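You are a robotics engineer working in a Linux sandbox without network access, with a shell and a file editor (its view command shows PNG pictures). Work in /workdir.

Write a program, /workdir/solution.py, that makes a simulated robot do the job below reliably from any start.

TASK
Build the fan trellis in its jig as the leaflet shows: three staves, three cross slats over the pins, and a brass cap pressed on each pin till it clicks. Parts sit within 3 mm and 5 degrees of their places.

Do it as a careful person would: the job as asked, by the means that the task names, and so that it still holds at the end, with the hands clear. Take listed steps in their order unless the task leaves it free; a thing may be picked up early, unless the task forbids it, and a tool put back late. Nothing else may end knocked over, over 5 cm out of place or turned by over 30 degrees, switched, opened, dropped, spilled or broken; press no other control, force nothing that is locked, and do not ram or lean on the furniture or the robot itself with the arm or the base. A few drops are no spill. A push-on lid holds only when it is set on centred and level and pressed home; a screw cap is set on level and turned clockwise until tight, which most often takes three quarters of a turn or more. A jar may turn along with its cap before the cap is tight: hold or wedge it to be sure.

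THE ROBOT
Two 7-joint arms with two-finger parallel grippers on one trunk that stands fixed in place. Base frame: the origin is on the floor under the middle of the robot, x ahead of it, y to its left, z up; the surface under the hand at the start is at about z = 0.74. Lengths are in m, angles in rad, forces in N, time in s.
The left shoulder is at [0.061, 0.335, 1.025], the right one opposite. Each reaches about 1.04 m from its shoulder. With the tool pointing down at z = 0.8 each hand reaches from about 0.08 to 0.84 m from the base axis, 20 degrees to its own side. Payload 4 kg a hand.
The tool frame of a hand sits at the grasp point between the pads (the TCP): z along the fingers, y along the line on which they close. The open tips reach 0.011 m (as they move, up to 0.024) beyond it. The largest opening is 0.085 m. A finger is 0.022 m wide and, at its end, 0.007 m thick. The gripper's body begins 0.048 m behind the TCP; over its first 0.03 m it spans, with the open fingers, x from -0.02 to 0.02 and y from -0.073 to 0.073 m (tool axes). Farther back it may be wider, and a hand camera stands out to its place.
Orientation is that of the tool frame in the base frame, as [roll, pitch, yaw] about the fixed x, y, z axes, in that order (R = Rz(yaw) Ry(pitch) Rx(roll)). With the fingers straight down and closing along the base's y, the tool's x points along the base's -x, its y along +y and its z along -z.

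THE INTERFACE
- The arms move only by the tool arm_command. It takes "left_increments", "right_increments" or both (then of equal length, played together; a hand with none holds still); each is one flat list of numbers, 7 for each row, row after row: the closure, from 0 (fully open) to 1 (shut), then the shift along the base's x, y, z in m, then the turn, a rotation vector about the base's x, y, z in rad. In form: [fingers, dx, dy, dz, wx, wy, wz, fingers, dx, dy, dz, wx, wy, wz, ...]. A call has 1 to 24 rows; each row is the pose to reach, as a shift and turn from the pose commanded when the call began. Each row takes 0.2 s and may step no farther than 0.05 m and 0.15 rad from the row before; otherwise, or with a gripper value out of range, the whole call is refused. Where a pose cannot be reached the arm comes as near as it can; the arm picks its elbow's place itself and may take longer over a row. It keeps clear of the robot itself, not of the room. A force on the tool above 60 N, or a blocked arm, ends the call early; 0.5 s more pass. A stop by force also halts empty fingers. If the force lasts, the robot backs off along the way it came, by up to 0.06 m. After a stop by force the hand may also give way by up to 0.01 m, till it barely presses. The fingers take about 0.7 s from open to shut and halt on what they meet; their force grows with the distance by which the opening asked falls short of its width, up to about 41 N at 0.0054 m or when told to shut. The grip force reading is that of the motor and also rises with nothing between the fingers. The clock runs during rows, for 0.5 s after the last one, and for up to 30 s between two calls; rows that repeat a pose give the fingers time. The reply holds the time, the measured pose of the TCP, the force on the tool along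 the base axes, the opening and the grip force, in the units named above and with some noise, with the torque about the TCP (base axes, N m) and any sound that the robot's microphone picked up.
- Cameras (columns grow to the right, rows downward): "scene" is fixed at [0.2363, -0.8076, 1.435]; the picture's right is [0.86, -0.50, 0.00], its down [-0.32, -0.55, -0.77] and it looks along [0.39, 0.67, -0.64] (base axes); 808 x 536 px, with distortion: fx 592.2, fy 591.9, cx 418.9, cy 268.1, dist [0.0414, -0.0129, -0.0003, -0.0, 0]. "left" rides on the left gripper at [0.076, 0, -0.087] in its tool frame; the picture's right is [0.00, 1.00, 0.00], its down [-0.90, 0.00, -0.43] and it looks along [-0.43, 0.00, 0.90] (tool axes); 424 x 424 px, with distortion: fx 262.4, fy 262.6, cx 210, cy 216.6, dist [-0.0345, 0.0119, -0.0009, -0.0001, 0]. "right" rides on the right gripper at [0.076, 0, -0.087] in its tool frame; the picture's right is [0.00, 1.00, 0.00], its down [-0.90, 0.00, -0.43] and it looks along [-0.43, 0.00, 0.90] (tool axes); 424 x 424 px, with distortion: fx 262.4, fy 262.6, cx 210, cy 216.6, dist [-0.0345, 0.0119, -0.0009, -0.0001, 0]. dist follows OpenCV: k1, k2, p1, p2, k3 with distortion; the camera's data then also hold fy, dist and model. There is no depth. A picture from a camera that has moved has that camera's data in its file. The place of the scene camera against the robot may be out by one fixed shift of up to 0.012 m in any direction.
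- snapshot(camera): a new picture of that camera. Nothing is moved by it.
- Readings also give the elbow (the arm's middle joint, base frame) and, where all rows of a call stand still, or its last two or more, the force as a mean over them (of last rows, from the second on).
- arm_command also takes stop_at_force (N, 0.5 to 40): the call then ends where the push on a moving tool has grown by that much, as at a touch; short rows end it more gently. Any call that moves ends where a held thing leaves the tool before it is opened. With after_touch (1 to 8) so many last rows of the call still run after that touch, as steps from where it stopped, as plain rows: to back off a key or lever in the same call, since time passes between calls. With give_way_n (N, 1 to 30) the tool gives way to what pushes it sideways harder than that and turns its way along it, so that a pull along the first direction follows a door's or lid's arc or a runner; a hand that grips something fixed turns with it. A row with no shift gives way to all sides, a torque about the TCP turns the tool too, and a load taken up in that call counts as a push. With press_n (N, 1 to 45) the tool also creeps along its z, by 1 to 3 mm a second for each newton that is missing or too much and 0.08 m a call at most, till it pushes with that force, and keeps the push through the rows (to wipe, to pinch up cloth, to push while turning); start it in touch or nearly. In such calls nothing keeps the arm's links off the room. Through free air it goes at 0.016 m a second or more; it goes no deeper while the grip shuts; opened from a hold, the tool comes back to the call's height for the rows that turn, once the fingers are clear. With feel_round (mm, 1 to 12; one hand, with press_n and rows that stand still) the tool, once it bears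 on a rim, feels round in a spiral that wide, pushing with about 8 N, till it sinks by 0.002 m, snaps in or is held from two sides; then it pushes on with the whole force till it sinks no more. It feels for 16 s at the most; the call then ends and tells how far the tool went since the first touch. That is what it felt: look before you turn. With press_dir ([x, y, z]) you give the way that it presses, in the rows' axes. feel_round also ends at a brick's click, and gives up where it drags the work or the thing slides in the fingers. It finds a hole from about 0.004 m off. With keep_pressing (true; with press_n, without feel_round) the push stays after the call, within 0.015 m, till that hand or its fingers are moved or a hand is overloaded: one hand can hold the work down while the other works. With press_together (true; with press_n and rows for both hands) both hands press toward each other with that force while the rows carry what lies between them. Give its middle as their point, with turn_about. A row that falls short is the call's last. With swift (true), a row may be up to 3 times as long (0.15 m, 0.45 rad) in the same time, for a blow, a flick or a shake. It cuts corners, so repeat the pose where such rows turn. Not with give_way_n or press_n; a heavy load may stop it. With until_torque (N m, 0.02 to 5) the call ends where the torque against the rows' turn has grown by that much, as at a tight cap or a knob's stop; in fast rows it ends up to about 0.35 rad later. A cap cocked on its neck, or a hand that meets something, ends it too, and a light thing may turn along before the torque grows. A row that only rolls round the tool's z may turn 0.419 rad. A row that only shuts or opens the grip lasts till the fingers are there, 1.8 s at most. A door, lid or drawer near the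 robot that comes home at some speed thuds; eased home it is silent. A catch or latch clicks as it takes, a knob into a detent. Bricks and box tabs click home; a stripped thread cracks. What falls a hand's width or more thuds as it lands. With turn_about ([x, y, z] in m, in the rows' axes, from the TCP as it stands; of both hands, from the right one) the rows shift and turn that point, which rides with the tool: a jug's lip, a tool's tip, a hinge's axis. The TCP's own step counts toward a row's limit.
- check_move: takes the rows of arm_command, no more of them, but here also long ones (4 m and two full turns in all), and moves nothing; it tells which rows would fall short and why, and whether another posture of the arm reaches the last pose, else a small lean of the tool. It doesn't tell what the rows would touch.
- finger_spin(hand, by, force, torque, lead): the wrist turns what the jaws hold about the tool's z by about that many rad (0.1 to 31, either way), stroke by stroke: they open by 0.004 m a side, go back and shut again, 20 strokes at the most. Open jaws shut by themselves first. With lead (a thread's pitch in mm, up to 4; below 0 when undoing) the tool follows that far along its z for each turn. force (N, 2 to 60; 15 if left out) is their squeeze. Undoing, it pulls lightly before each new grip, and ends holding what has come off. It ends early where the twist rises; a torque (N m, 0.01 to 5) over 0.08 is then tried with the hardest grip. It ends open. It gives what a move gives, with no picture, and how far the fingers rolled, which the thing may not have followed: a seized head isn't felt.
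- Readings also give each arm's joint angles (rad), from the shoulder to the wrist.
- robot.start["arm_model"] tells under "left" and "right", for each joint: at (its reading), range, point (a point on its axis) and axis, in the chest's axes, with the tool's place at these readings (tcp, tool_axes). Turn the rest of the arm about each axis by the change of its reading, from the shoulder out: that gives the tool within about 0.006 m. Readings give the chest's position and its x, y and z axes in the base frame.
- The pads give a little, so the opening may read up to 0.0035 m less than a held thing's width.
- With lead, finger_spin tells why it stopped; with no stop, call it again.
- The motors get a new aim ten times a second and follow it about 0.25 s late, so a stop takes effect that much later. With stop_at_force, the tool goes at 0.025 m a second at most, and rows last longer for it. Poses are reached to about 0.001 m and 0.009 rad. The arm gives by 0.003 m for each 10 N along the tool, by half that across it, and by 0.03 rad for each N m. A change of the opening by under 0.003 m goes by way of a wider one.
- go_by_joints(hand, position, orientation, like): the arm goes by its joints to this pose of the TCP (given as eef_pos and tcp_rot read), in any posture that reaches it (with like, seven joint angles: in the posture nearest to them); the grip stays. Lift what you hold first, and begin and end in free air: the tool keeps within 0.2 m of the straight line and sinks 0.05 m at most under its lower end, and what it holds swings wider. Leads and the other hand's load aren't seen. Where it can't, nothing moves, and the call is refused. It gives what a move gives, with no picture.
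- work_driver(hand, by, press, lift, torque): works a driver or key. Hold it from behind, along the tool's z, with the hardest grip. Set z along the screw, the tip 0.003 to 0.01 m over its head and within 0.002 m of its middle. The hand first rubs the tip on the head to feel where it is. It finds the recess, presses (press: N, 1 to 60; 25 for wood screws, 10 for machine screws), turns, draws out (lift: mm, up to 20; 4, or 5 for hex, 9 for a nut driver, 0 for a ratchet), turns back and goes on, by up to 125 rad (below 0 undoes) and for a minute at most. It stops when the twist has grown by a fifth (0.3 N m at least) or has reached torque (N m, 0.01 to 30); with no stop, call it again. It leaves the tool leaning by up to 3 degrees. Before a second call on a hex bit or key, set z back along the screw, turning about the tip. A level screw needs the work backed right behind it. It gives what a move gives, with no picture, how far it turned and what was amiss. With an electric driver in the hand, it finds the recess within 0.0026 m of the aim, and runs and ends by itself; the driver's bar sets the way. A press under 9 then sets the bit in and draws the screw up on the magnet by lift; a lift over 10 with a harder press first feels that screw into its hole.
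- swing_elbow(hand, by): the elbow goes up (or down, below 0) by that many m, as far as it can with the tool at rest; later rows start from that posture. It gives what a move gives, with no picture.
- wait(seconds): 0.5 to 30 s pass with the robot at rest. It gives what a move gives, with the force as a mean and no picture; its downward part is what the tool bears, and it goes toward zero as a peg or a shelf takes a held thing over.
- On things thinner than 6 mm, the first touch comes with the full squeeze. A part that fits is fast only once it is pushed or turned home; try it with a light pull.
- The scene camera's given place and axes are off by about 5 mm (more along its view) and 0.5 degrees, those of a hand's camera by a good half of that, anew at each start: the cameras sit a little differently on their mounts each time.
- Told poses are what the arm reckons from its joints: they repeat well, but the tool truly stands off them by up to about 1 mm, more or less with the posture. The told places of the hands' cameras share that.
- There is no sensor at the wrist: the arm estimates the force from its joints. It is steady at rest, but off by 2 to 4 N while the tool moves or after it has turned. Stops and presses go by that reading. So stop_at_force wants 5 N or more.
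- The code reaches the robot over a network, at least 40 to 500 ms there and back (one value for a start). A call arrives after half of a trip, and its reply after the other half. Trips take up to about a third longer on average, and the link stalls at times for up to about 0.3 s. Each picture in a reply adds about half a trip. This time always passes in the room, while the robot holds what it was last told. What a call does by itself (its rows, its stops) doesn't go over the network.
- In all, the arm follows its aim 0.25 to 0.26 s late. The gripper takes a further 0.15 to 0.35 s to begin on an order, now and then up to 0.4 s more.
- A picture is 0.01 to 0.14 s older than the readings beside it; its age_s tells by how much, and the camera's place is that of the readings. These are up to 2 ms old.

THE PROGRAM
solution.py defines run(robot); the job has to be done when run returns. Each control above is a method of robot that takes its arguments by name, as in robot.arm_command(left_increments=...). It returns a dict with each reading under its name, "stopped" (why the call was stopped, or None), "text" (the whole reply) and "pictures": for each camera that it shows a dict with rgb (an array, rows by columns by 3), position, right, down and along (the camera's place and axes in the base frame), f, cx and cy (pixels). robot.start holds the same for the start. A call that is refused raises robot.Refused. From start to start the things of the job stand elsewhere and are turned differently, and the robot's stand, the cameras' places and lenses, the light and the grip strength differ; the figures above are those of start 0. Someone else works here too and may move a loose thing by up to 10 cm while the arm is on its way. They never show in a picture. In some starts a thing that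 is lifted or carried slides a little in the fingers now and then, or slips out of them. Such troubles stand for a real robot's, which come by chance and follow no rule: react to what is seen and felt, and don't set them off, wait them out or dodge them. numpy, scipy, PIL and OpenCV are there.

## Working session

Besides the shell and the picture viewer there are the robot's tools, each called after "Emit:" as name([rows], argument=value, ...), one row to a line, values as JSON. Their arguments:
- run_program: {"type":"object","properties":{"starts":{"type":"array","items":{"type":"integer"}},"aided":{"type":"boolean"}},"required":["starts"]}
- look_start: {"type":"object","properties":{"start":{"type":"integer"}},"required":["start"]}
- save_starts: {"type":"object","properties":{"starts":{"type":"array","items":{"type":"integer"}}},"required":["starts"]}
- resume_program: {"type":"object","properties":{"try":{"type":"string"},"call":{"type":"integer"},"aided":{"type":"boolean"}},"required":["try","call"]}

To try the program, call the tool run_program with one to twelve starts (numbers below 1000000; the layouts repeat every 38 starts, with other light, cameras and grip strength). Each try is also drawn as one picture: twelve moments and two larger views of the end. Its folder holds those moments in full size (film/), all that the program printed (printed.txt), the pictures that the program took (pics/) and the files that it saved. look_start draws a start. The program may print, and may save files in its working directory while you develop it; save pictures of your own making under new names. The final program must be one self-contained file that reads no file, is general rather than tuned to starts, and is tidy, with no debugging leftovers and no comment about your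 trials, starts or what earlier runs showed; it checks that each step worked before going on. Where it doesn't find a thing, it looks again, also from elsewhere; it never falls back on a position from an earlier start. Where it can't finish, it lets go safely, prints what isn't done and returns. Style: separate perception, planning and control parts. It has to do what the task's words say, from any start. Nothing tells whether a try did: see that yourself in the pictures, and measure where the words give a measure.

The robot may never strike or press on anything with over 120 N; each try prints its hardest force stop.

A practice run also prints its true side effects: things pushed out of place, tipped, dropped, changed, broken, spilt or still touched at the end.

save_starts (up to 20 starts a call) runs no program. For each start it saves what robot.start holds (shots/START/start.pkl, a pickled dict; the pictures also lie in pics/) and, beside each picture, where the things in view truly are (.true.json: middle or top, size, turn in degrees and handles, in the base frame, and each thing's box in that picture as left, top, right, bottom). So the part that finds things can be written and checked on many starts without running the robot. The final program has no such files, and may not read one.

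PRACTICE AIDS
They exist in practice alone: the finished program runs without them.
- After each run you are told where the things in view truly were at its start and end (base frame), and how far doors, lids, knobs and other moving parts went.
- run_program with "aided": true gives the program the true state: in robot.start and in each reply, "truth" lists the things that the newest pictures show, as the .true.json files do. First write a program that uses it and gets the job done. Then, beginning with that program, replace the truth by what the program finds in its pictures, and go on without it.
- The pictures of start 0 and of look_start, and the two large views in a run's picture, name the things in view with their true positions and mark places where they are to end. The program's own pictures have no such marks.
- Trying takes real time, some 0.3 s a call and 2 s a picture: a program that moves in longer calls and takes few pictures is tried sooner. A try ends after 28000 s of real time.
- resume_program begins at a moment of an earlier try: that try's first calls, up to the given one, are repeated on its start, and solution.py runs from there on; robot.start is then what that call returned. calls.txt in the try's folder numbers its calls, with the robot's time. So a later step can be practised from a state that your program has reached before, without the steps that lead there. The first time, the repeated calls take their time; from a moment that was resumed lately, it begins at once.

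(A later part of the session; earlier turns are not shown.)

View /workdir/dev/a.png

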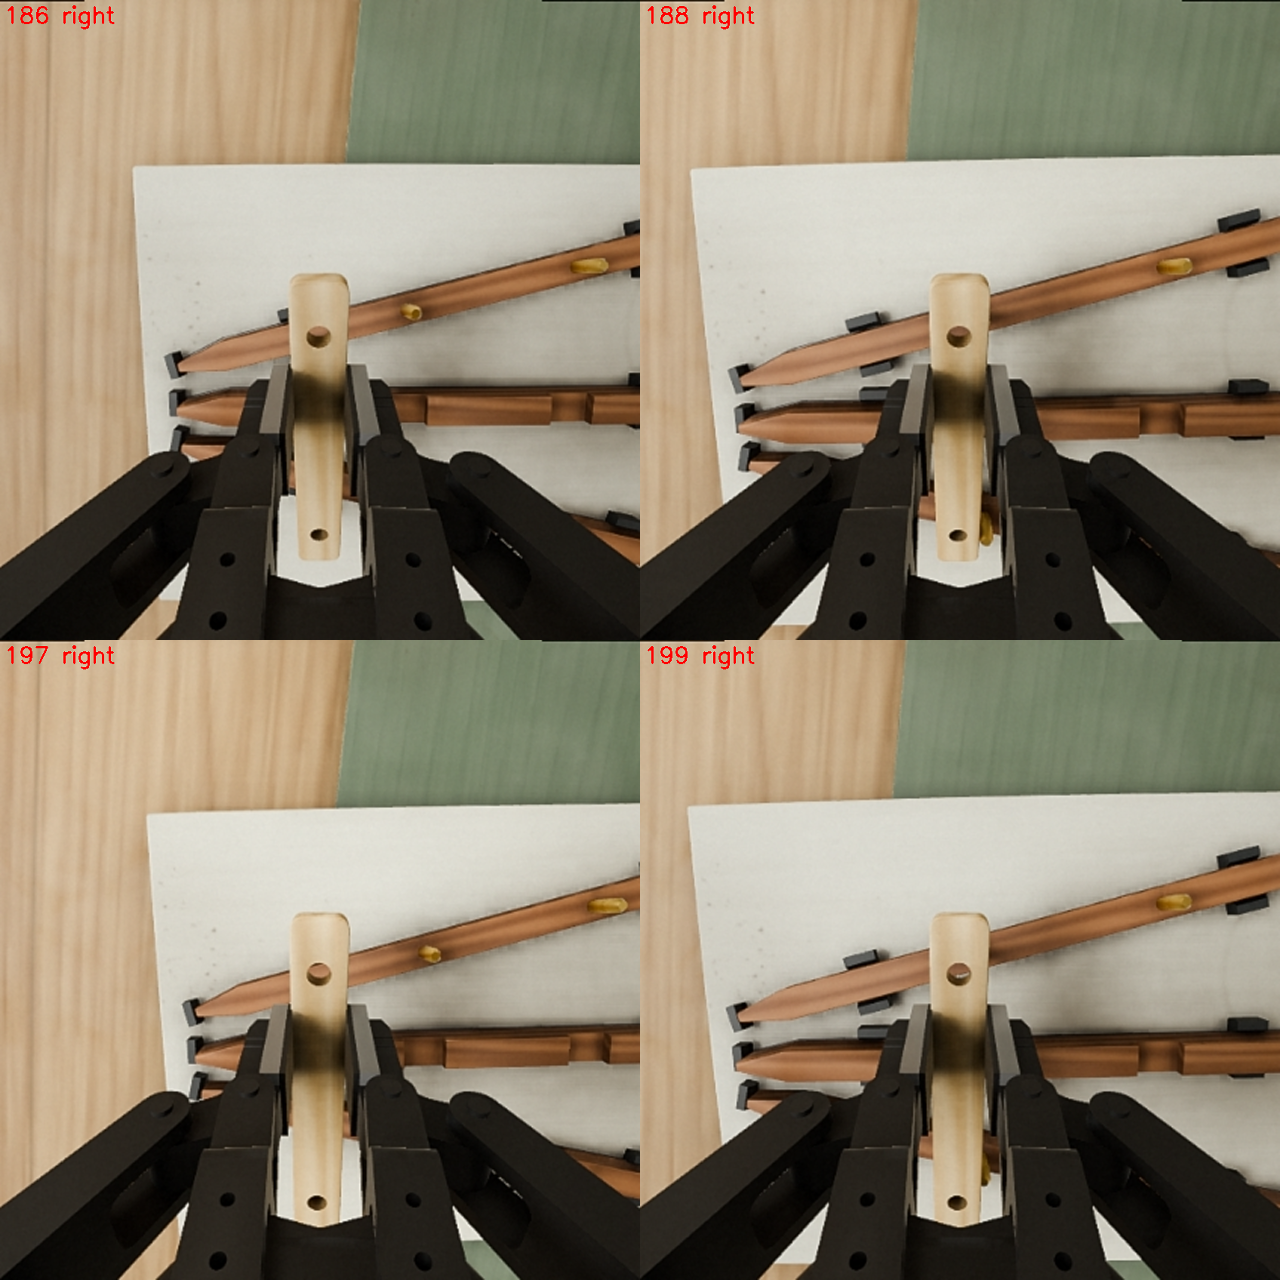

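```bash
cd /workdir; ls; ls dev src; wc -l src/*; cat dev/mk.sh
```

```text
__pycache__
dev
pics
runs
shots
solution.py
src
start0
dev:
__pycache__
a.png
b.png
base.py
base2.py
cal.pkl
cal6.pkl
cl.py
ed.py
exp1.py
fallback_012.py
lg
mk.sh
mont.py
ov.py
replay.py
show.py
t1.py
t10.py
t11.py
t12.py
t13.py
t14.py
t15.py
t16.py
t17.py
t18.py
t19.py
t2.py
t20.py
t21.py
t22.py
t23.py
t24.py
t25.py
t26.py
t27.py
t28.py
t29.py
t3.py
t30.py
t31.py
t32.py
t33.pkl
t33.py
t34.py
t4.py
t5.py
t6.py
t7.py
t8.py
t9.py
u.py
unused.py
v.py
wrap.py
x_bite.py
x_drag.py
x_wood.py

src:
10_head.py
20_geometry.py
30_fit.py
40_detect.py
50_plan.py
60_arm.py
70_job.py
    20 src/10_head.py
   321 src/20_geometry.py
   282 src/30_fit.py
   602 src/40_detect.py
   504 src/50_plan.py
   149 src/60_arm.py
   439 src/70_job.py
  2317 total
#!/bin/bash
# mk.sh clean | dev [drop chance,most drops] [extra.py]
cd /workdir
if [ "$1" = clean ]; then cat src/*.py | grep -v '^ *trace(' > solution.py; else
cat src/*.py $3 > solution.py; echo "
import sys;sys.path.insert(0,'/workdir/dev');import wrap as _w;_w.DROPS[:]=${2:-0,0};run=_w.wrap(run,globals())" >> solution.py; fi
python -m py_compile solution.py
```

```bash
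cd /workdir; cat src/70_job.py
```

```text
class Job:
    """The steps of the leaflet. Each is checked, and is taken up anew after a setback."""

    TRIES = 10
    HOVER = 37 * MM
    POISE = 5 * MM

    def __init__(self, robot):
        self.arms = [Arm(robot, hand) for hand in ("left", "right")]
        self.bench = Bench()
        self.surveys, self.calibrated, self.fresh = 0, [], False
        self.inspected, self.troubles, self.slot, self.focus = set(), [], None, None

    def build(self):
        """Builds as much as it can, in the leaflet's order; tells whether the last look bears it all out."""
        failures = Counter()
        while True:
            tasks = [task for task in self.bench.open_slots() or ["last look"] if failures[task] < self.TRIES]
            if not tasks:
                return False
            try:
                if not self.fresh:
                    self.clear_hands()
                    self.survey()
                elif isinstance(tasks[0], Slot):
                    self.fill(*self.choose(tasks))
                else:
                    self.last_look()
                    return True
            except (Setback, np.linalg.LinAlgError) as setback:
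                task = self.slot or tasks[0]
                print(f"{task}: {setback}")
                failures[task] += 1
                self.troubles += [] if self.focus is None else [self.focus]
                self.fresh = False
            self.slot = self.focus = None

    def shunned(self, places):
        """A cost for places near which something went wrong before."""
        return sum((norm(places[..., :2] - place[:2]) < 0.02 for place in self.troubles), np.zeros(places.shape[:-1]))

    # ---- moving about and looking ----

    def parking(self, arm):
        return frame(pointing_down(0), (0.4, PARKING_Y * arm.chain.side, TABLE_Z + 0.18))

    def park(self, arm):
        if not arm.parked:
            arm.travel(self.parking(arm), Room(self.bench))
            if abs(arm.joints[Chain.SWIVEL]) > 0.4:
                arm.swing_to(self.parking(arm))
            arm.parked = True

    def travel(self, arm, goal, opening=None):
        """Takes an arm to a pose, with the other one out of the way."""
        for other in self.arms:
            if other is not arm:
                self.park(other)
        arm.opening = arm.opening if opening is None else opening
        arm.travel(goal, Room(self.bench))

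    def overview(self, arm, places):
        views = []
        for pose in plan_overviews(arm.chain, places, Room(self.bench)):
            self.travel(arm, pose, None if arm.load else FULL_GAP)
            views.append(arm.look())
        return views

    def look_at(self, arm, target, distance, count, slant=0.35):
        views, room = [], Room(self.bench)
        for _ in range(count):
            pose = plan_view(arm.chain, arm.aim, target, distance, 0.35 if views else slant, views, room)
            if pose is None:
                raise Setback("there is no way to look at it closely")
            self.travel(arm, pose, FULL_GAP)
            views.append(arm.look())
        return views

    def survey(self):
        """Finds everything on the table anew, from other viewpoints each time."""
        dx, dy = 0.03 * np.sin(2.4 * self.surveys), 0.05 * np.sin(1.7 * self.surveys)
        self.surveys += 1
        places = [(0.46, 0.42), (0.63, 0.42), (0.8, 0.42), (0.8, 0.13), (0.63, 0.13), (0.46, 0.13)]
        views = {}
        for arm in self.arms:
            views[arm] = self.overview(arm, [(x + dx, (y + dy) * arm.chain.side) for x, y in places])
            if arm not in self.calibrated:
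                calibrate(views[arm])
        every = [view for arm in self.arms for view in views[arm]]
        top = TopView(every)
        if not self.bench.find_fixtures(top, every):
            raise Setback("the board or the jig is not to be seen")
        for arm in reversed(self.arms):
            if arm not in self.calibrated:
                self.calibrate(arm, views[arm])
        self.bench.find_parts(top, every)
        trace("survey", *self.bench.bodies())
        self.fresh = True

    def calibrate(self, arm, earlier):
        """Finds the camera's seat and the arm's sag on the jig, and corrects earlier views."""
        jig = self.bench.jig
        views = self.look_at(arm, jig.place, 0.24, 3)
        if not all(self.bench.track([view]) for view in views):
            raise Setback("the jig is not where it was")
        calibrate(views, jig)
        underside = carry(jig.pose, box(steps(165, 5), steps(110, 5), (-12,)))
        sag = np.clip((underside[:, 2] - resting_z(underside, [self.bench.board])).min(), -5 * MM, 5 * MM)
        trace("calibrated", arm.hand, sag / MM, offset(CAMERA_MOUNT, arm.camera.local) / slack(1, 1))
        arm.sag, arm.aim, jig.local = sag, shift(z=-sag) @ arm.aim, shift(z=-sag) @ jig.local
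        for view in earlier:
            view.told = view.local = shift(z=-sag) @ view.told
        self.calibrated.append(arm)

    def nearest_arm(self, place):
        return min(self.arms, key=lambda arm: norm(place - arm.chain.shoulder) + 0.12 * arm.parked)

    def last_look(self):
        """Checks the whole trellis; the hand stays high above it."""
        jig, arm = self.bench.jig, self.nearest_arm(self.bench.jig.place)
        views = self.look_at(arm, jig.place, 0.24, 2) + self.overview(arm, [jig.place[:2]])
        if not self.bench.track(views):
            raise Setback("the jig is not where it was")
        self.bench.review(views)
        if self.bench.open_slots():
            raise Setback("a part is not in its place")

    def inspect(self, part, placed):
        """Looks at a loose part from several sides; gives the views."""
        self.focus, arm = part.place, self.nearest_arm(part.place)
        if part.shape is CAP:
            views = self.look_at(arm, part.place, 0.17, 3, slant=0)
        else:
            views = self.look_at(arm, part.place, 0.22 if part.shape in STAVES else 0.19, 2)
        on_jig = JIG.solids[0].distance(carry(inverse(self.bench.jig.pose), part.place) * (1, 1, 0)) < 1 * MM
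        if on_jig and not self.bench.track(views, part):
            raise Setback("the jig is not where it was")
        if not (placed and self.bench.confirm(views, part, 0.6) or self.bench.identify(views, part)):
            raise Setback(f"the {part.shape.name} is not where it was")
        self.inspected.add(part)
        return views

    # ---- one part ----

    def choose(self, slots):
        """The slot to fill next, and the part to fill it with."""
        alike = STAVES if slots[0].shape in STAVES else SLATS if slots[0].shape in SLATS else (CAP,)
        needed = sum(slot.shape in alike for slot in self.bench.empty_slots())
        options = []
        for rank, part in enumerate(part for part in self.bench.loose if part.shape in alike):
            unsure = part.shape in STAVES and part not in self.inspected
            for turn_of_slot, slot in enumerate(slot for slot in slots if part.shape is slot.shape or unsure):
                distance = norm(part.place - self.bench.seat(slot)[:3, 3])
                doubt = 1.5 * (part.shape is not slot.shape or rank >= needed) + self.shunned(part.place)
                # What lies on top of other things, or nearly in a slot already, comes first.
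                urgency = 30 * part.place[2] * (part.shape is not CAP) + 3 * (distance < 0.015)
                options.append((distance + doubt + 0.1 * turn_of_slot - urgency, slot, part))
        if not options:
            raise Setback("no such part is to be seen")
        return min(options, key=lambda option: option[0])[1:]

    def fill(self, slot, part):
        """Works on a part until it sits in a slot or clicks home, unless it proves of another kind."""
        self.slot, placed = slot, False
        for attempt in range(7):
            views = self.inspect(part, placed and slot.shape is not CAP)
            if part.shape is not slot.shape:
                return
            if self.bench.sits_in(part, slot):
                if slot.shape is CAP:
                    self.press_with_tips(part, slot)
                break
            self.bench.ground(part)
            part, placed, clicked = self.advance(part, slot, views, choosy=attempt == 0)
            if clicked:
                break
        else:
            raise Setback("the part does not come to sit right")
        self.bench.build_in(part, slot)
        trace("BUILT", str(slot))

    def advance(self, part, slot, views, choosy):
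        """Moves a part into its slot, or else to a free spot where it can be gripped better.

        Gives the part, whether it went into the slot, and whether it clicked.
        """
        if choosy and self.shunned(part.place) % 3 == 2:
            self.drag(part)
            return part, False, False
        lie, room = Lie(part), Room(self.bench, part)
        seats = seatings(self.bench.seat(slot), slot.shape)
        to_slot = lie.upright and plan_transfer(self.arms, lie, lambda grasp: (seats, 0), room)
        to_hand = lie.needs_both_hands and plan_transfer(self.arms, lie, lambda grasp: (meetings(lie, room), 0), room)
        if to_hand:
            return self.put_aside(self.hand_over(self.pick(to_hand, part, views))), False, False
        awkward = not to_slot or choosy and to_slot.cost > 10
        to_spot = awkward and plan_regrasp(self.arms, self.bench, part, slot, self.shunned)
        if to_spot:
            return self.set_down(self.pick(to_spot, part, views), to_spot.end), False, False
        if not to_slot:
            self.drag(part)
            return part, False, False
        part, clicked = self.place(self.pick(to_slot, part, views), slot)
        return part, True, clicked

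    def pick(self, transfer, part, views):
        """Grips a loose part as a transfer says; gives the arm that holds it."""
        arm, grasp = transfer.arm, transfer.grasp
        self.travel(arm, shift(z=self.HOVER) @ transfer.start @ grasp.tool, grasp.opening + 0.02)
        views = [view for view in views if view.camera is arm.camera] + [arm.look()]
        if not self.bench.confirm(views, part, 0.35 if part.shape is CAP else 0.45):
            raise Setback(f"the {part.shape.name} has been moved")
        self.bench.ground(part)
        start = frame(transfer.start[:3, :3], part.place) if part.shape is CAP else Lie(part).frames[0]
        goal = start @ grasp.tool
        arm.set_fingers(grasp.opening)
        above = shift(z=20 * MM) @ goal
        arm.follow(glide(arm.aim, above, 10 * MM) + glide(above, goal, 5 * MM) + [goal])
        trace("down", arm.lag / MM)
        if arm.lag[2] > 2.5 * MM:
            raise Setback("the fingers came down on something")
        arm.grip(transfer.lie, grasp)
        self.bench.loose.remove(part)
        self.focus = None
        return arm

    def hand_over(self, giver):
        """Passes a long part to the other hand, which takes it a side further round; gives that arm."""
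        taker, room = next(arm for arm in self.arms if arm is not giver), Room(self.bench)
        plan = plan_handover(giver, taker, room)
        if plan is None:
            raise Setback("the hands cannot meet to turn the part over")
        held, lie, grasp, taken = plan

        def way_out(arm, pose):
            back = pose @ shift(z=-0.04)
            return back, shift(y=0.15 * arm.chain.side) @ back

        self.travel(giver, held @ giver.grasp.tool)
        back, aside = way_out(taker, taken @ grasp.tool)
        taker.opening = grasp.opening + 0.01
        taker.travel(aside, room)
        taker.slide(back, 0.02)
        taker.slide(taken @ grasp.tool, 5 * MM)
        taker.grip(lie, grasp)
        giver.release()
        back, aside = way_out(giver, giver.aim)
        giver.slide(back, 8 * MM)
        giver.slide(aside, 0.03)
        return taker

    def let_go(self, arm):
        """Opens the fingers and lifts them clear; gives the part, which now counts as loose."""
        part = Body(arm.load.shape, arm.pose @ arm.load.local)
        self.bench.loose.append(part)
        arm.release()
        arm.rise(self.HOVER)
        return part

    def set_down(self, arm, end):
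        self.focus, goal = end[:3, 3], end @ arm.grasp.tool
        self.travel(arm, shift(z=20 * MM) @ goal)
        arm.slide(goal, 4 * MM)
        trace("set down", arm.lag / MM)
        if arm.lag[2] > 6 * MM:
            raise Setback("something lies on the spot")
        return self.let_go(arm)

    def put_aside(self, arm):
        """Sets the held part down on a free spot nearby; gives the part."""
        spots, free = free_spots(self.bench, arm.load.shape)
        places = spots[free][:, :3, 3]
        costs = spot_costs(places, arm.pose[:3, 3], arm.load.shape) + 3 * self.shunned(places)
        ends = settings_down(arm.lie, np.eye(4), spots[free], costs)
        _, end = cheapest(arm.chain, *ends(arm.grasp), arm.grasp, Room(self.bench))
        if end is None:
            raise Setback("there is no free spot for the held part")
        return self.set_down(arm, end)

    def place(self, arm, slot):
        """Puts the held part into its slot; gives the part, and whether it clicked home."""
        clicks = arm.clicks
        for _ in range(3):
            seat = self.take_aim(arm, slot)
            if seat is None:
                self.find_jig(arm)
            elif slot.shape is CAP and self.set_on_pin(arm, seat):
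                self.press(arm, clicks, 40)
                return self.let_go(arm), arm.clicks > clicks
            elif slot.shape is not CAP and self.lower(arm, seat):
                return self.let_go(arm), False
        raise Setback("the part does not go in")

    def take_aim(self, arm, slot):
        """Hovers over a slot; gives the pose that the load is to take, or None if the jig is gone."""
        seat = self.bench.seat(slot)
        _, end = cheapest(arm.chain, seatings(seat, slot.shape), 0, arm.grasp, Room(self.bench))
        if end is None:
            raise Setback("the slot cannot be reached with this grip")
        height = self.HOVER - carry(slot.local, slot.shape.corners)[:, 2].min()
        views = []
        for pose in plan_aiming(arm.chain, shift(z=height) @ end @ arm.grasp.tool, slot.shape, Room(self.bench)):
            self.travel(arm, pose)
            views.append(arm.look())
            if not self.bench.track(views, arm.load):
                return None
        if not self.bench.track_load(views, arm.load):
            raise Setback("the part does not sit right in the fingers")
        found = self.bench.find_pin(views, slot, arm.load) if slot.shape is CAP else self.bench.seat(slot)
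        if found is None:
            raise Setback("the pin is not bare")
        found = found @ inverse(seat) @ end
        arm.slide(shift(z=height) @ found @ inverse(arm.load.local), 10 * MM)
        return found

    def find_jig(self, arm):
        """Looks round for a jig that has been moved, with the load still in the hand."""
        views = self.overview(arm, self.bench.jig.place[:2] + [(-0.05, 0.1), (0.1, 0.1), (0.1, -0.1), (-0.05, -0.1)])
        if not views or not self.bench.find_fixtures(TopView(views), views, arm.load):
            raise Setback("the jig is not where it was")

    def over(self, pose, height):
        return shift(*self.bench.jig.pose[:3, 2] * height) @ pose

    def lower(self, arm, seat):
        """Lowers a stave or slat home, feeling round if it catches; tells whether it got there."""
        goal = seat @ inverse(arm.load.local)
        arm.home_in(self.over(goal, 25 * MM if arm.load.shape in SLATS else 14 * MM))
        for depth in (1, 3, 5):
            target = self.over(goal, -depth * MM)
            arm.slide(target, 2.5 * MM)
            trace("lowered", arm.lag / MM)
            if arm.lag[2] > 0.7 * MM:
                break
        for radius in (1 * MM, 2 * MM):
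            if arm.lag[2] > 3.2 * MM:
                angles = np.arange(13) * np.pi / 6
                arm.follow([shift(radius * np.cos(a), radius * np.sin(a)) @ target for a in angles] + [target] * 2)
                trace("WIGGLED", arm.lag / MM)
        return arm.lag[2] <= 3.2 * MM

    def set_on_pin(self, arm, seat):
        """Brings the cap's mouth over the pin's tip, lets it centre itself there, and grips it anew."""
        goal, tool = seat @ inverse(arm.load.local), arm.grasp.tool
        lowest = carry(tool, hand_points(round(arm.grasp.width, 3)))[:, 2].min()
        deep = replace(arm.grasp, tool=shift(z=-5 * MM - lowest) @ tool)
        for x, y in ((0, 0), (1.5, 0), (-1.5, 0), (0, 2), (0, -2)):
            tried = shift(*seat[:3, :3] @ (x * MM, y * MM, 0)) @ goal
            arm.home_in(self.over(tried, 13 * MM))
            arm.slide(self.over(tried, 6.3 * MM), 2 * MM)
            trace("entered", arm.lag / MM)
            if arm.lag[2] < 2.2 * MM:
                arm.release()
                arm.slide(self.over(seat @ deep.tool, 1.5 * MM), 2 * MM)
                arm.grip(arm.lie, deep)
                return True
            arm.slide(self.over(tried, 13 * MM), 2 * MM)
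        return False

    def press(self, arm, clicks, most):
        """Presses down in short steps, until a step after a new click or up to `most` newtons."""
        up, start, rest = self.bench.jig.pose[:3, 2], arm.pose[:3, 3], arm.force
        for _ in range(16):
            drift, clicked = arm.pose[:3, 3] - start, arm.clicks > clicks
            arm.slide(shift(*-3 * MM * up - 0.6 * (drift - up * (drift @ up))) @ arm.aim, 2 * MM)
            if clicked or (arm.force - rest) @ up > most:
                break
        trace("press", (arm.pose[:3, 3] - start) / MM, arm.lag / MM, arm.force - rest, arm.clicks - clicks)
        arm.slide(frame(arm.aim[:3, :3], start + up * min(0, (arm.pose[:3, 3] - start) @ up + 1 * MM)), 4 * MM)

    def reach_with_tips(self, place, part):
        """Brings the tips of shut fingers just over a place on a part; gives the arm."""
        plan = plan_touch(self.arms, place, Room(self.bench, part))
        if plan is None:
            raise Setback(f"no hand gets at the {part.shape.name}")
        arm, pose = plan
        self.travel(arm, shift(z=25 * MM) @ pose, opening=0)
        arm.home_in(shift(z=self.POISE) @ pose)
        return arm

    def press_with_tips(self, cap, slot):
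        """Presses home a cap that stands on its pin."""
        arm = self.reach_with_tips(carry(self.bench.seat(slot), 7.5 * MM * UP), cap)
        clicks = arm.clicks
        self.press(arm, clicks, 45)
        if arm.clicks == clicks:
            print(f"{slot}: pressed hard, but no click was heard")
        arm.rise(self.HOVER)

    def drag(self, part):
        """Draws a part that cannot be gripped into the open, with the finger tips lightly on it."""
        way = plan_drag(part, self.nearest_arm(part.place).chain.hub, Room(self.bench, part))
        top = np.r_[part.place[:2], resting_z(part.place[None], [part])]
        arm = self.reach_with_tips(top + 4 * MM * unit(way), part)
        for depth in (self.POISE + 1 * MM, *[1.5 * MM] * 4):
            arm.slide(shift(z=-depth) @ arm.aim, 2 * MM)
            if arm.lag[2] > 1.2 * MM:
                break
        arm.slide(shift(*way) @ arm.aim, 3 * MM)
        trace("DRAGGED", way / MM, arm.lag / MM)
        arm.rise(self.HOVER)
        part.local = shift(*0.7 * way) @ part.local

    def clear_hands(self):
        """Sets down what a hand still holds, and lifts the hands clear of all things."""
        for arm in self.arms:
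            if arm.load and arm.holds():
                self.put_aside(arm)
            arm.load = self.focus = None
            if arm.aim[2, 3] < TABLE_Z + 0.11:
                arm.rise(TABLE_Z + 0.12 - arm.aim[2, 3])

    def begin(self):
        """Brings both elbows up and the hands out to the sides."""
        for arm in self.arms:
            with suppress(Setback):
                arm.swing_to(self.parking(arm))
                arm.parked = True

    def finish(self):
        """Leaves both hands empty and clear; with no free spot, a load is set down where it is."""
        with suppress(Setback):
            self.clear_hands()
        for arm in (arm for arm in self.arms if arm.load):
            with suppress(Setback):
                arm.slide(shift(z=TABLE_Z - arm.aim[2, 3]) @ arm.aim, 4 * MM, stop_at_force=6)
            with suppress(Setback):
                self.let_go(arm)


def run(robot):
    job = Job(robot)
    job.begin()
    try:
        done = job.build()
    finally:
        job.finish()
    undone = [str(slot) for slot in job.bench.empty_slots()]
    print("The trellis is built." if done else "Not done: " + ", ".join(undone or ["the last look"]))
```

```bash
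cd /workdir; cat src/40_detect.py | sed -n 250,602p
```

```text
    """The match and the cap, upright, lying or upside down, that best explain what is at a place."""
    ball = Body(CAP, shift(*place))
    shove(views, ball, box(steps(12, 1), steps(12, 1), steps(10, 2)), others)
    found = []
    for tilt, count in ((0, 1), (90, 16), (150, 8), (180, 1)):
        guesses = [Body(CAP, ball.pose @ turn(z=2 * np.pi * k / count) @ turn(y=tilt * DEG)) for k in range(count)]
        found.append(best_guess(views, guesses, box(*[steps(3, 1)] * 3), slack(3, (4, 4, 0.01)), others, (3, 2, 2), 3))
    return max(found, key=lambda pair: pair[0].evidence() + 12 * (pair is found[0]))


def overlap(body, other):
    """Whether two parts claim much the same room, so that they cannot both be there."""
    axis = np.outer(np.linspace(-0.9, 0.9, 19), (body.shape.half_length, 0, 0))
    inside = other.shape.solids[0].distance(carry(inverse(other.pose) @ body.pose, axis)) < 1 * MM
    return other.shape not in (JIG, BOARD) and inside.mean() > 0.2


def behind_board(place, known):
    return any(body.shape is BOARD and carry(inverse(body.pose), place)[0] > 0.155 for body in known)


def plainest(found, known, most):
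    """The best borne out of some (evidence, body) pairs, each thing once."""
    chosen = []
    for _, body in sorted(found, key=lambda pair: -pair[0]):
        if not any(overlap(body, other) for other in known + chosen):
            chosen.append(body)
    return chosen[:most]


def lined_up(pose, stave):
    """Whether the x axis of a pose at z = 0 runs right under a stave."""
    stretch = box((-40, 40), (0,), (0,)) + stave.place[2] * UP
    return np.abs(carry(inverse(stave.pose) @ pose, stretch)[:, 1:]).max() < 8 * MM


def find_staves(top, views, known, most):
    """Long, reddish bars that are not known yet, as staves."""
    bar = [(rectangle(150, 5, 0), 1.0)]
    bar += [(rectangle(150, 2, 0) + (0, side * 15 * MM, 0), -0.3) for side in (-1, 1)]
    bar += [(rectangle(8, 5, 0) + (side * 160 * MM, 0, 0), -0.05) for side in (-1, 1)]
    peaks = top.peaks([(top.redwood, bar)], np.arange(0, 180, 2) * DEG, apart=(0.2, 0.012))
    found = []
    for score, pose in itertools.islice(peaks, 10):
        taken = any(lined_up(pose, body) for body in known + [stave for _, stave in found] if body.shape in STAVES)
        if score > 0.25 and len(found) <= most and not taken and not behind_board(pose[:3, 3], known):
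            guess = laid(PINNED, pose[:3, 3], heading_of(pose), known)
            match, stave = identify_stave(showing(views, guess), guess, STAVES, known, 50)
            trace("stave?", score, match.share(), telling(match, views), stave)
            if match.share() > 0.35 and score + match.share() > 0.95:
                found.append((score + match.share() + telling(match, views) / 300, stave))
    return plainest(found, known, most)


def spots(view, image, diameter, least, heights):
    """Strengths and places of round bright spots of about this diameter, at the heights that a function gives."""
    sigma = 0.3 * diameter * view.focal[0] / (view.eye[2, 3] - JIG_Z)
    response = cv2.GaussianBlur(image, (0, 0), sigma) - cv2.GaussianBlur(image, (0, 0), 2.5 * sigma)
    rows, columns = np.nonzero((response > least) & (response >= cv2.dilate(response, np.ones((7, 7)))))
    pixels = np.c_[columns, rows].astype(float)
    keep = view.shows(pixels)
    if not keep.any():
        return []
    rays = np.c_[(pixels[keep] - view.centre) / view.focal, np.ones(keep.sum())]
    for _ in range(3):
        rays[:, :2] += (pixels[keep] - view.pixels(rays)) / view.focal
    rays, eye = rays @ view.eye[:3, :3].T, view.eye[:3, 3]
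    places = eye + rays * ((JIG_Z - eye[2]) / np.minimum(rays[:, 2:], -0.1))
    places = eye + rays * ((heights(places) - eye[2])[:, None] / np.minimum(rays[:, 2:], -0.1))
    cells = (places[:, :2] - TopView.CORNER) / TopView.CELL
    within = np.all((cells > 0) & (cells < TopView.SIZE), 1)
    return list(zip(response[rows, columns][keep][within], places[within]))


def distinct(found, apart):
    """The strongest of some spots (strength, place, ...), one for each cluster."""
    chosen = []
    for spot in sorted(found, key=lambda spot: -spot[0]):
        if all(norm(spot[1][:2] - other[1][:2]) > apart for other in chosen):
            chosen.append(spot)
    return chosen


def find_hole_pairs(views, known):
    """Pairs of dark spots in an even, lighter ring: their places, and the places they were seen from."""
    def ringed(view, place):
        ring = np.vstack([place, place + lathe([(6.5, 0)], sides=10)])
        light = view.sample(view.project(ring)[None])[0, :, LIGHT]
        return np.sort(light[1:])[1] - light[0] > 0.2 and np.ptp(np.sort(light[1:])[2:]) < 0.45

    groups = []
    for view in views:
        dark = spots(view, -view.colours[..., LIGHT], 7 * MM, 0.12, lambda places: np.full(len(places), JIG_Z))
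        holes = [(strength, place, view.eye[:3, 3]) for strength, place in dark
                 if ringed(view, place) and not behind_board(place, known)]
        groups.append(distinct(holes, 3 * MM)[:12])
    groups.append(distinct(itertools.chain(*groups), 8 * MM)[:30])
    return [(np.array([a[1], b[1]]), np.array([a[2], b[2]]))
            for holes in groups for a, b in itertools.combinations(holes, 2)]


def slat_evidence(match):
    """How well a slat is borne out by its holes or else by its whole outline; 0 if it is not."""
    slat, along = match.bodies[0], match.local[:, 0]
    ends = [along * side > slat.shape.half_length - 13 * MM for side in (-1, 1)]
    holes = [(along * side > 0) & (match.material == HOLLOW) for side in (-1, 1)]
    worst_hole, worst_end = min(map(match.share, holes)), min(map(match.evidence, ends))
    trace("slat?", match.share(), match.seen(), *map(match.share, holes), *map(match.evidence, ends), slat)
    by_holes = min(match.share() - 0.15, worst_hole) > 0.33 and worst_end > -8
    by_outline = match.share() > 0.65 and worst_end > 6
    return max(0.3 * match.evidence() + sum(map(match.evidence, ends + holes)), 1) * (by_holes or by_outline)


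def find_slat(views, shape, pairs, known):
    """A list of the one slat, or of none, that has two holes the right way apart."""
    spacing = 2 * pin_place(1, SLATS.index(shape))[1]

    def guess(holes, eyes):
        for _ in range(3):
            slat = laid(shape, holes.mean(0), np.arctan2(*(holes[1] - holes[0])[1::-1]), known)
            heights = carry(slat.pose, [(side * spacing / 2, 0, 4 * MM) for side in (-1, 1)])[:, 2:]
            holes = eyes + (holes - eyes) * (heights - eyes[:, 2:]) / (holes - eyes)[:, 2:]
        sight = unit(slat.place - eyes.mean(0))
        shifts = np.outer(steps(20, 2) * MM, sight)[:, None] + box(steps(2, 1), steps(2, 1), (0,))
        return shove(showing(views, slat), slat, np.vstack(shifts), known), slat

    guesses = [guess(holes, eyes) for holes, eyes in pairs if abs(norm(holes[1] - holes[0]) / spacing - 1) < 0.13]
    matches = [refine(showing(views, slat), slat, slack((4, 4, 3), (1, 3, 3)), known, (5, 3, 2, 2))
               for slat in plainest(guesses, known, 5)]
    found = [(slat_evidence(match), match.bodies[0]) for match in matches]
    return plainest([pair for pair in found if pair[0] > 0], known, 1)


def find_tipped_slat(top, views, shape, known):
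    """The same for a slat that hides its holes, from pale bars on the board or the jig."""
    pine = np.clip(top.known - top.green - top.white - top.dark, 0, 1)
    for body in known:
        for solid in (solid for solid in body.shape.solids if solid.material in (PINE, REDWOOD)):
            cells = (carry(body.pose, solid.points)[:, :2] - top.CORNER) / top.CELL
            cv2.fillConvexPoly(pine, cv2.convexHull(cells[:, ::-1].round().astype(np.int32)), 0.2)
    half = shape.half_length / MM
    bar = [(rectangle(half, 4, 0), 1.0)]
    bar += [(rectangle(half, 2, 0) + (0, side * 17 * MM, 0), -0.5) for side in (-1, 1)]
    bar += [(rectangle(6, 5, 0) + (side * (half + 10) * MM, 0, 0), -0.1) for side in (-1, 1)]
    peaks = top.peaks([(pine, bar)], np.arange(0, 180, 3) * DEG, apart=(0.1, 0.012))
    found = []
    for _, pose in itertools.islice((peak for peak in peaks if not behind_board(peak[1][:3, 3], known)), 3):
        guess = laid(shape, pose[:3, 3], heading_of(pose), known)
        match, slat = identify_slat(showing(views, guess), guess, known)
        found.append((slat_evidence(match), slat))
    return plainest([pair for pair in found if pair[0] > 0], known, 1)


def find_caps(views, known):
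    """Brass spots that are no pins and no known caps, as upright caps, the plainest first."""
    glints = [spot for view in views for spot in spots(
        view, view.colours[..., GOLD] - 0.7 * np.maximum(view.colours[..., RED], 0), 15 * MM, 0.13,
        lambda p: resting_z(p, known) + 7.5 * MM)]

    def distance(place, materials):
        return min((solid.distance(carry(inverse(body.pose), place)) for body in known
                    for solid in body.shape.solids if solid.material in materials), default=1)

    found = []
    for _, place in distinct(glints, 9 * MM)[:50]:
        cap = Body(CAP, shift(*place))
        near, shifts = showing(views, cap), box(steps(8, 1), steps(8, 1), (0,))
        shifts[:, 2] = resting_z(place + shifts, known) + 7.5 * MM - place[2]
        shove(near, cap, shifts, known)
        share = refine(near, cap, slack((4, 4, 2), 0.1), known, (2, 2)).share()
        doubt = 0.2 * (distance(cap.place, (PINE, REDWOOD)) < 12 * MM) + 0.25 * behind_board(cap.place, known)
        if share - doubt > 0.28 and distance(cap.place - 6 * MM * UP, (BRASS,)) > 5 * MM:
            found.append((share - doubt, cap))
    return plainest(found, known, 12)


class Bench:
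    """What is known to lie on the table: board, jig, the parts built in by slot, the loose parts."""

    def __init__(self):
        self.board = self.jig = None
        self.built, self.loose = {}, []

    def bodies(self, but=None):
        return [body for body in (self.board, self.jig, *self.built.values(), *self.loose) if body and body is not but]

    def find_fixtures(self, top, views, load=None):
        """Finds the board and the jig; tells whether both are known now."""
        self.board = self.board or find_board(top, views)
        pose = find_jig(top, views, self.built.values(), [load] if load else [])
        if pose is not None:
            self.jig = self.jig or Body(JIG, pose)
            self.jig.local = pose
        return self.board is not None and pose is not None

    def empty_slots(self):
        return [slot for slot in SLOTS if slot not in self.built]

    def open_slots(self):
        """The empty slots of the first step of the leaflet that is not done."""
        empty = ([slot for slot in step if slot not in self.built] for step in LEAFLET)
        return next(filter(None, empty), [])

    def wanted(self, shapes):
        """Those of some shapes that are not all built in yet."""
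        return [shape for shape in shapes if any(slot.shape is shape for slot in self.empty_slots())]

    def unseen_slats(self):
        return [shape for shape in SLATS if all(body.shape is not shape for body in self.bodies())]

    def find_parts(self, top, views):
        """Checks what is built in, and finds all loose parts anew."""
        self.loose = []
        refine(views, self.board, slack((10, 10, 0.01), (0.001, 0.001, 1)), self.bodies())
        self.review(views)
        for slot in self.open_slots():
            part = Body(slot.shape, self.seat(slot))
            match = refine(showing(views, part), part, slack((1, 1, 4), (0.3, 3, 0.5)), self.bodies(), (4, 2, 2))
            if match.share() > 0.55:
                self.loose.append(part)
        pairs = find_hole_pairs(views, self.bodies())
        for shape in self.unseen_slats():
            self.loose += find_slat(views, shape, pairs, self.bodies())
        missing = 3 - sum(body.shape in STAVES for body in self.bodies())
        self.loose += find_staves(top, views, self.bodies(), missing) if missing else []
        for shape in self.unseen_slats():
            self.loose += find_tipped_slat(top, views, shape, self.bodies())
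        self.loose += find_caps(views, self.bodies())

    def review(self, views):
        """Strikes off the built-in parts that the views do not bear out."""
        for slot, part in list(self.built.items()):
            copy = Body(part.shape, part.pose)
            match = refine(showing(views, part), copy, slack(1, 0.2), self.bodies(part), (3, 2))
            trace("review", match.share(), str(slot)) if match.share() < 0.6 else 0
            if match.evidence(par=0.38) < 0:
                del self.built[slot]

    def identify(self, views, part):
        """Finds out from close views just how a loose part lies; tells whether it is there."""
        others = self.bodies(part)
        if part.shape is CAP:
            match, found = identify_cap(views, part.place, others)
            if any(overlap(found, other) for other in others if other.shape is not CAP):
                return False
        else:
            match, found = (identify_slat(views, part, others) if part.shape in SLATS
                            else identify_stave(views, part, self.wanted(STAVES), others, 20))
            if propped(found, others):
                match, found = best_roll(views, match, found, others)
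        return self._accept(part, found, match)

    def confirm(self, views, part, least=0.45):
        """Whether the newest view shows a part where it was thought to be; its pose gains by the views."""
        found = Body(part.shape, part.pose)
        match = refine(views, found, slack(3, (0.3, 1.5, 1.5)), self.bodies(part), (4, 2, 2))
        return self._accept(part, found, match, least)

    @staticmethod
    def _accept(part, found, match, least=0.42):
        trace("accept", found.shape.name, match.share(), match.share(match.newest), match.seen(match.newest), found)
        if match.share() < least or match.evidence(match.newest, par=least - 0.07) < -3:
            return False
        part.shape, part.local = found.shape, found.pose
        return True

    def ground(self, part):
        """Corrects a part's height by what it rests on; a cap is never sunk into what is under its middle."""
        points, below = carry(part.pose, part.shape.samples), self.bodies(part)
        hover = (points[:, 2] - resting_z(points, below)).min()
        if not -2.5 * MM < hover < 3.5 * MM:
            sunk = points[:, 2].min() - resting_z(part.place[None], below)[0]
            hover = sunk if part.shape is CAP and -6 * MM < sunk < 0 else 0
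        part.local = shift(z=-hover) @ part.local

    def track(self, views, load=None):
        """Fits the jig and what lies in it to close views; tells whether the newest bears that out."""
        jig, before = self.jig, self.jig.local
        others = self.bodies() + ([load] if load else [])
        parts = [part for part in self.built.values() if part.shape is not CAP]
        loose = {part: (part.local, slack((0.7, 0.4, 0.005), (0.002, 0.002, 0.15))) for part in parts}
        shove(views[-1:], jig, box(steps(9, 1), steps(9, 1), (0,)), others)
        match = fit(views, [jig] + parts, {jig: (jig.local, slack((3, 3, 1.5), 1)), **loose}, others)
        trace("track", match.share(), match.share(match.newest), match.share(match.newest & match.of(jig)), match.seen(match.newest & match.of(jig)), jig)
        if match.share(match.newest) > 0.55 and match.share(match.newest & match.of(jig)) > 0.36:
            return True
        jig.local = before
        for part, (local, _) in loose.items():
            part.local = local
        return False

    def track_load(self, views, load):
        """Fits how a part sits in the fingers; tells whether the views bear that out.

        It sits much as it was gripped, unless it has slid down the fingers and tipped between them.
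        """
        others, grip = self.bodies(), Body(None, np.eye(4), hand=load.hand)
        held = Body(load.shape, load.local, grip, load.hand)
        pitches = (0,) if load.shape is CAP else steps(18, 1.5)
        guesses = [Body(load.shape, turn(y=pitch * DEG) @ load.local, hand=load.hand) for pitch in pitches]
        shifts = box(steps(2, 0.5), (0,), steps(6, 0.5) + 4)
        likeliest = max(guesses, key=lambda guess: shove(views[-1:], guess, shifts, others))
        grip.local = likeliest.local @ inverse(load.local)
        firm = slack((2, 0.3, 0.6), 0.3)
        slid = slack((1.5 if load.shape in STAVES else 0.6, 0.3, 2), (0.3, 3, 0.3))
        for give in (firm, slid) if load.shape is CAP else (slid,):
            match = fit(views, [held], {grip: (np.eye(4), give)}, others, (5, 3, 2, 2))
            if grip.local[0, 3] < 1.5 * MM:
                break
        load.local = held.pose
        trace("load", match.share(), match.seen(), offset(np.eye(4), grip.local) / slack(1, 1), Body(load.shape, views[-1].told @ load.local))
        return match.share(match.newest) > 0.35

    def find_pin(self, views, slot, load):
        """The seat of a cap by close views of its pin, or None if they show no bare pin."""
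        others = self.bodies(self.built[Slot(PINNED, slot.side)]) + [load]
        cap, pin = Body(CAP, self.seat(slot)), Body(PIN, self.seat(slot) @ shift(z=-21.5 * MM))
        capped = refine(views, cap, slack((1, 1, 2), 2), others, (4, 2, 2)).share()
        bare = refine(views, pin, slack((1.5, 1.5, 0.5), 0.01), others, (3, 2, 2)).share()
        trace("pin", bare, capped, offset(self.seat(slot), pin.pose @ shift(z=21.5 * MM))[:3] / MM)
        return pin.pose @ shift(z=21.5 * MM) if bare > max(capped, 0.28) else None

    def seat(self, slot):
        """The pose that a part is to take, suited to how the staves have come to lie."""
        def pin(side):
            return carry(self.built[Slot(PINNED, side)].local, (PIN_XS[slot.row] * MM, 0, 20 * MM))[:2]

        local = slot.local
        if slot.shape is CAP:
            local[:2, 3] = pin(slot.side)
        elif slot.shape in SLATS:
            x, y = (pin(1) + pin(-1)) / 2
            notch = local[0, 3] + self.built[Slot(NOTCHED)].local[0, 3] - stave_slot(0)[0, 3]
            local[:2, 3] = np.clip(notch, x - 1.2 * MM, x + 1.2 * MM), y
        return self.jig.pose @ local

    def sits_in(self, part, slot):
        miss = inverse(self.seat(slot)) @ part.pose
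        trace("sits", miss[:3, 3] / MM, rotvec(miss[:3, :3]) / DEG) if norm(miss[:3, 3]) < 0.03 else 0
        if slot.shape is CAP:
            return norm(miss[:2, 3]) < 3 * MM and abs(miss[2, 3]) < 7 * MM and miss[2, 2] > 0.9
        ends = np.outer((-1, 1), (part.shape.half_length, 0, 0))
        either_way = np.sign(miss[0, 0]) if slot.shape in SLATS else 1
        upright = abs(miss[2, 2]) if slot.shape in SLATS else miss[2, 2]
        return upright > np.cos(6 * DEG) and np.abs(carry(miss, ends * either_way) - ends).max() < 2.7 * MM

    def build_in(self, part, slot):
        self.loose.remove(part)
        local = slot.local
        local[:2, 3] = carry(inverse(self.jig.pose), self.seat(slot)[:3, 3] if slot.shape is CAP else part.place)[:2]
        self.built[slot] = Body(part.shape, local, self.jig)
```

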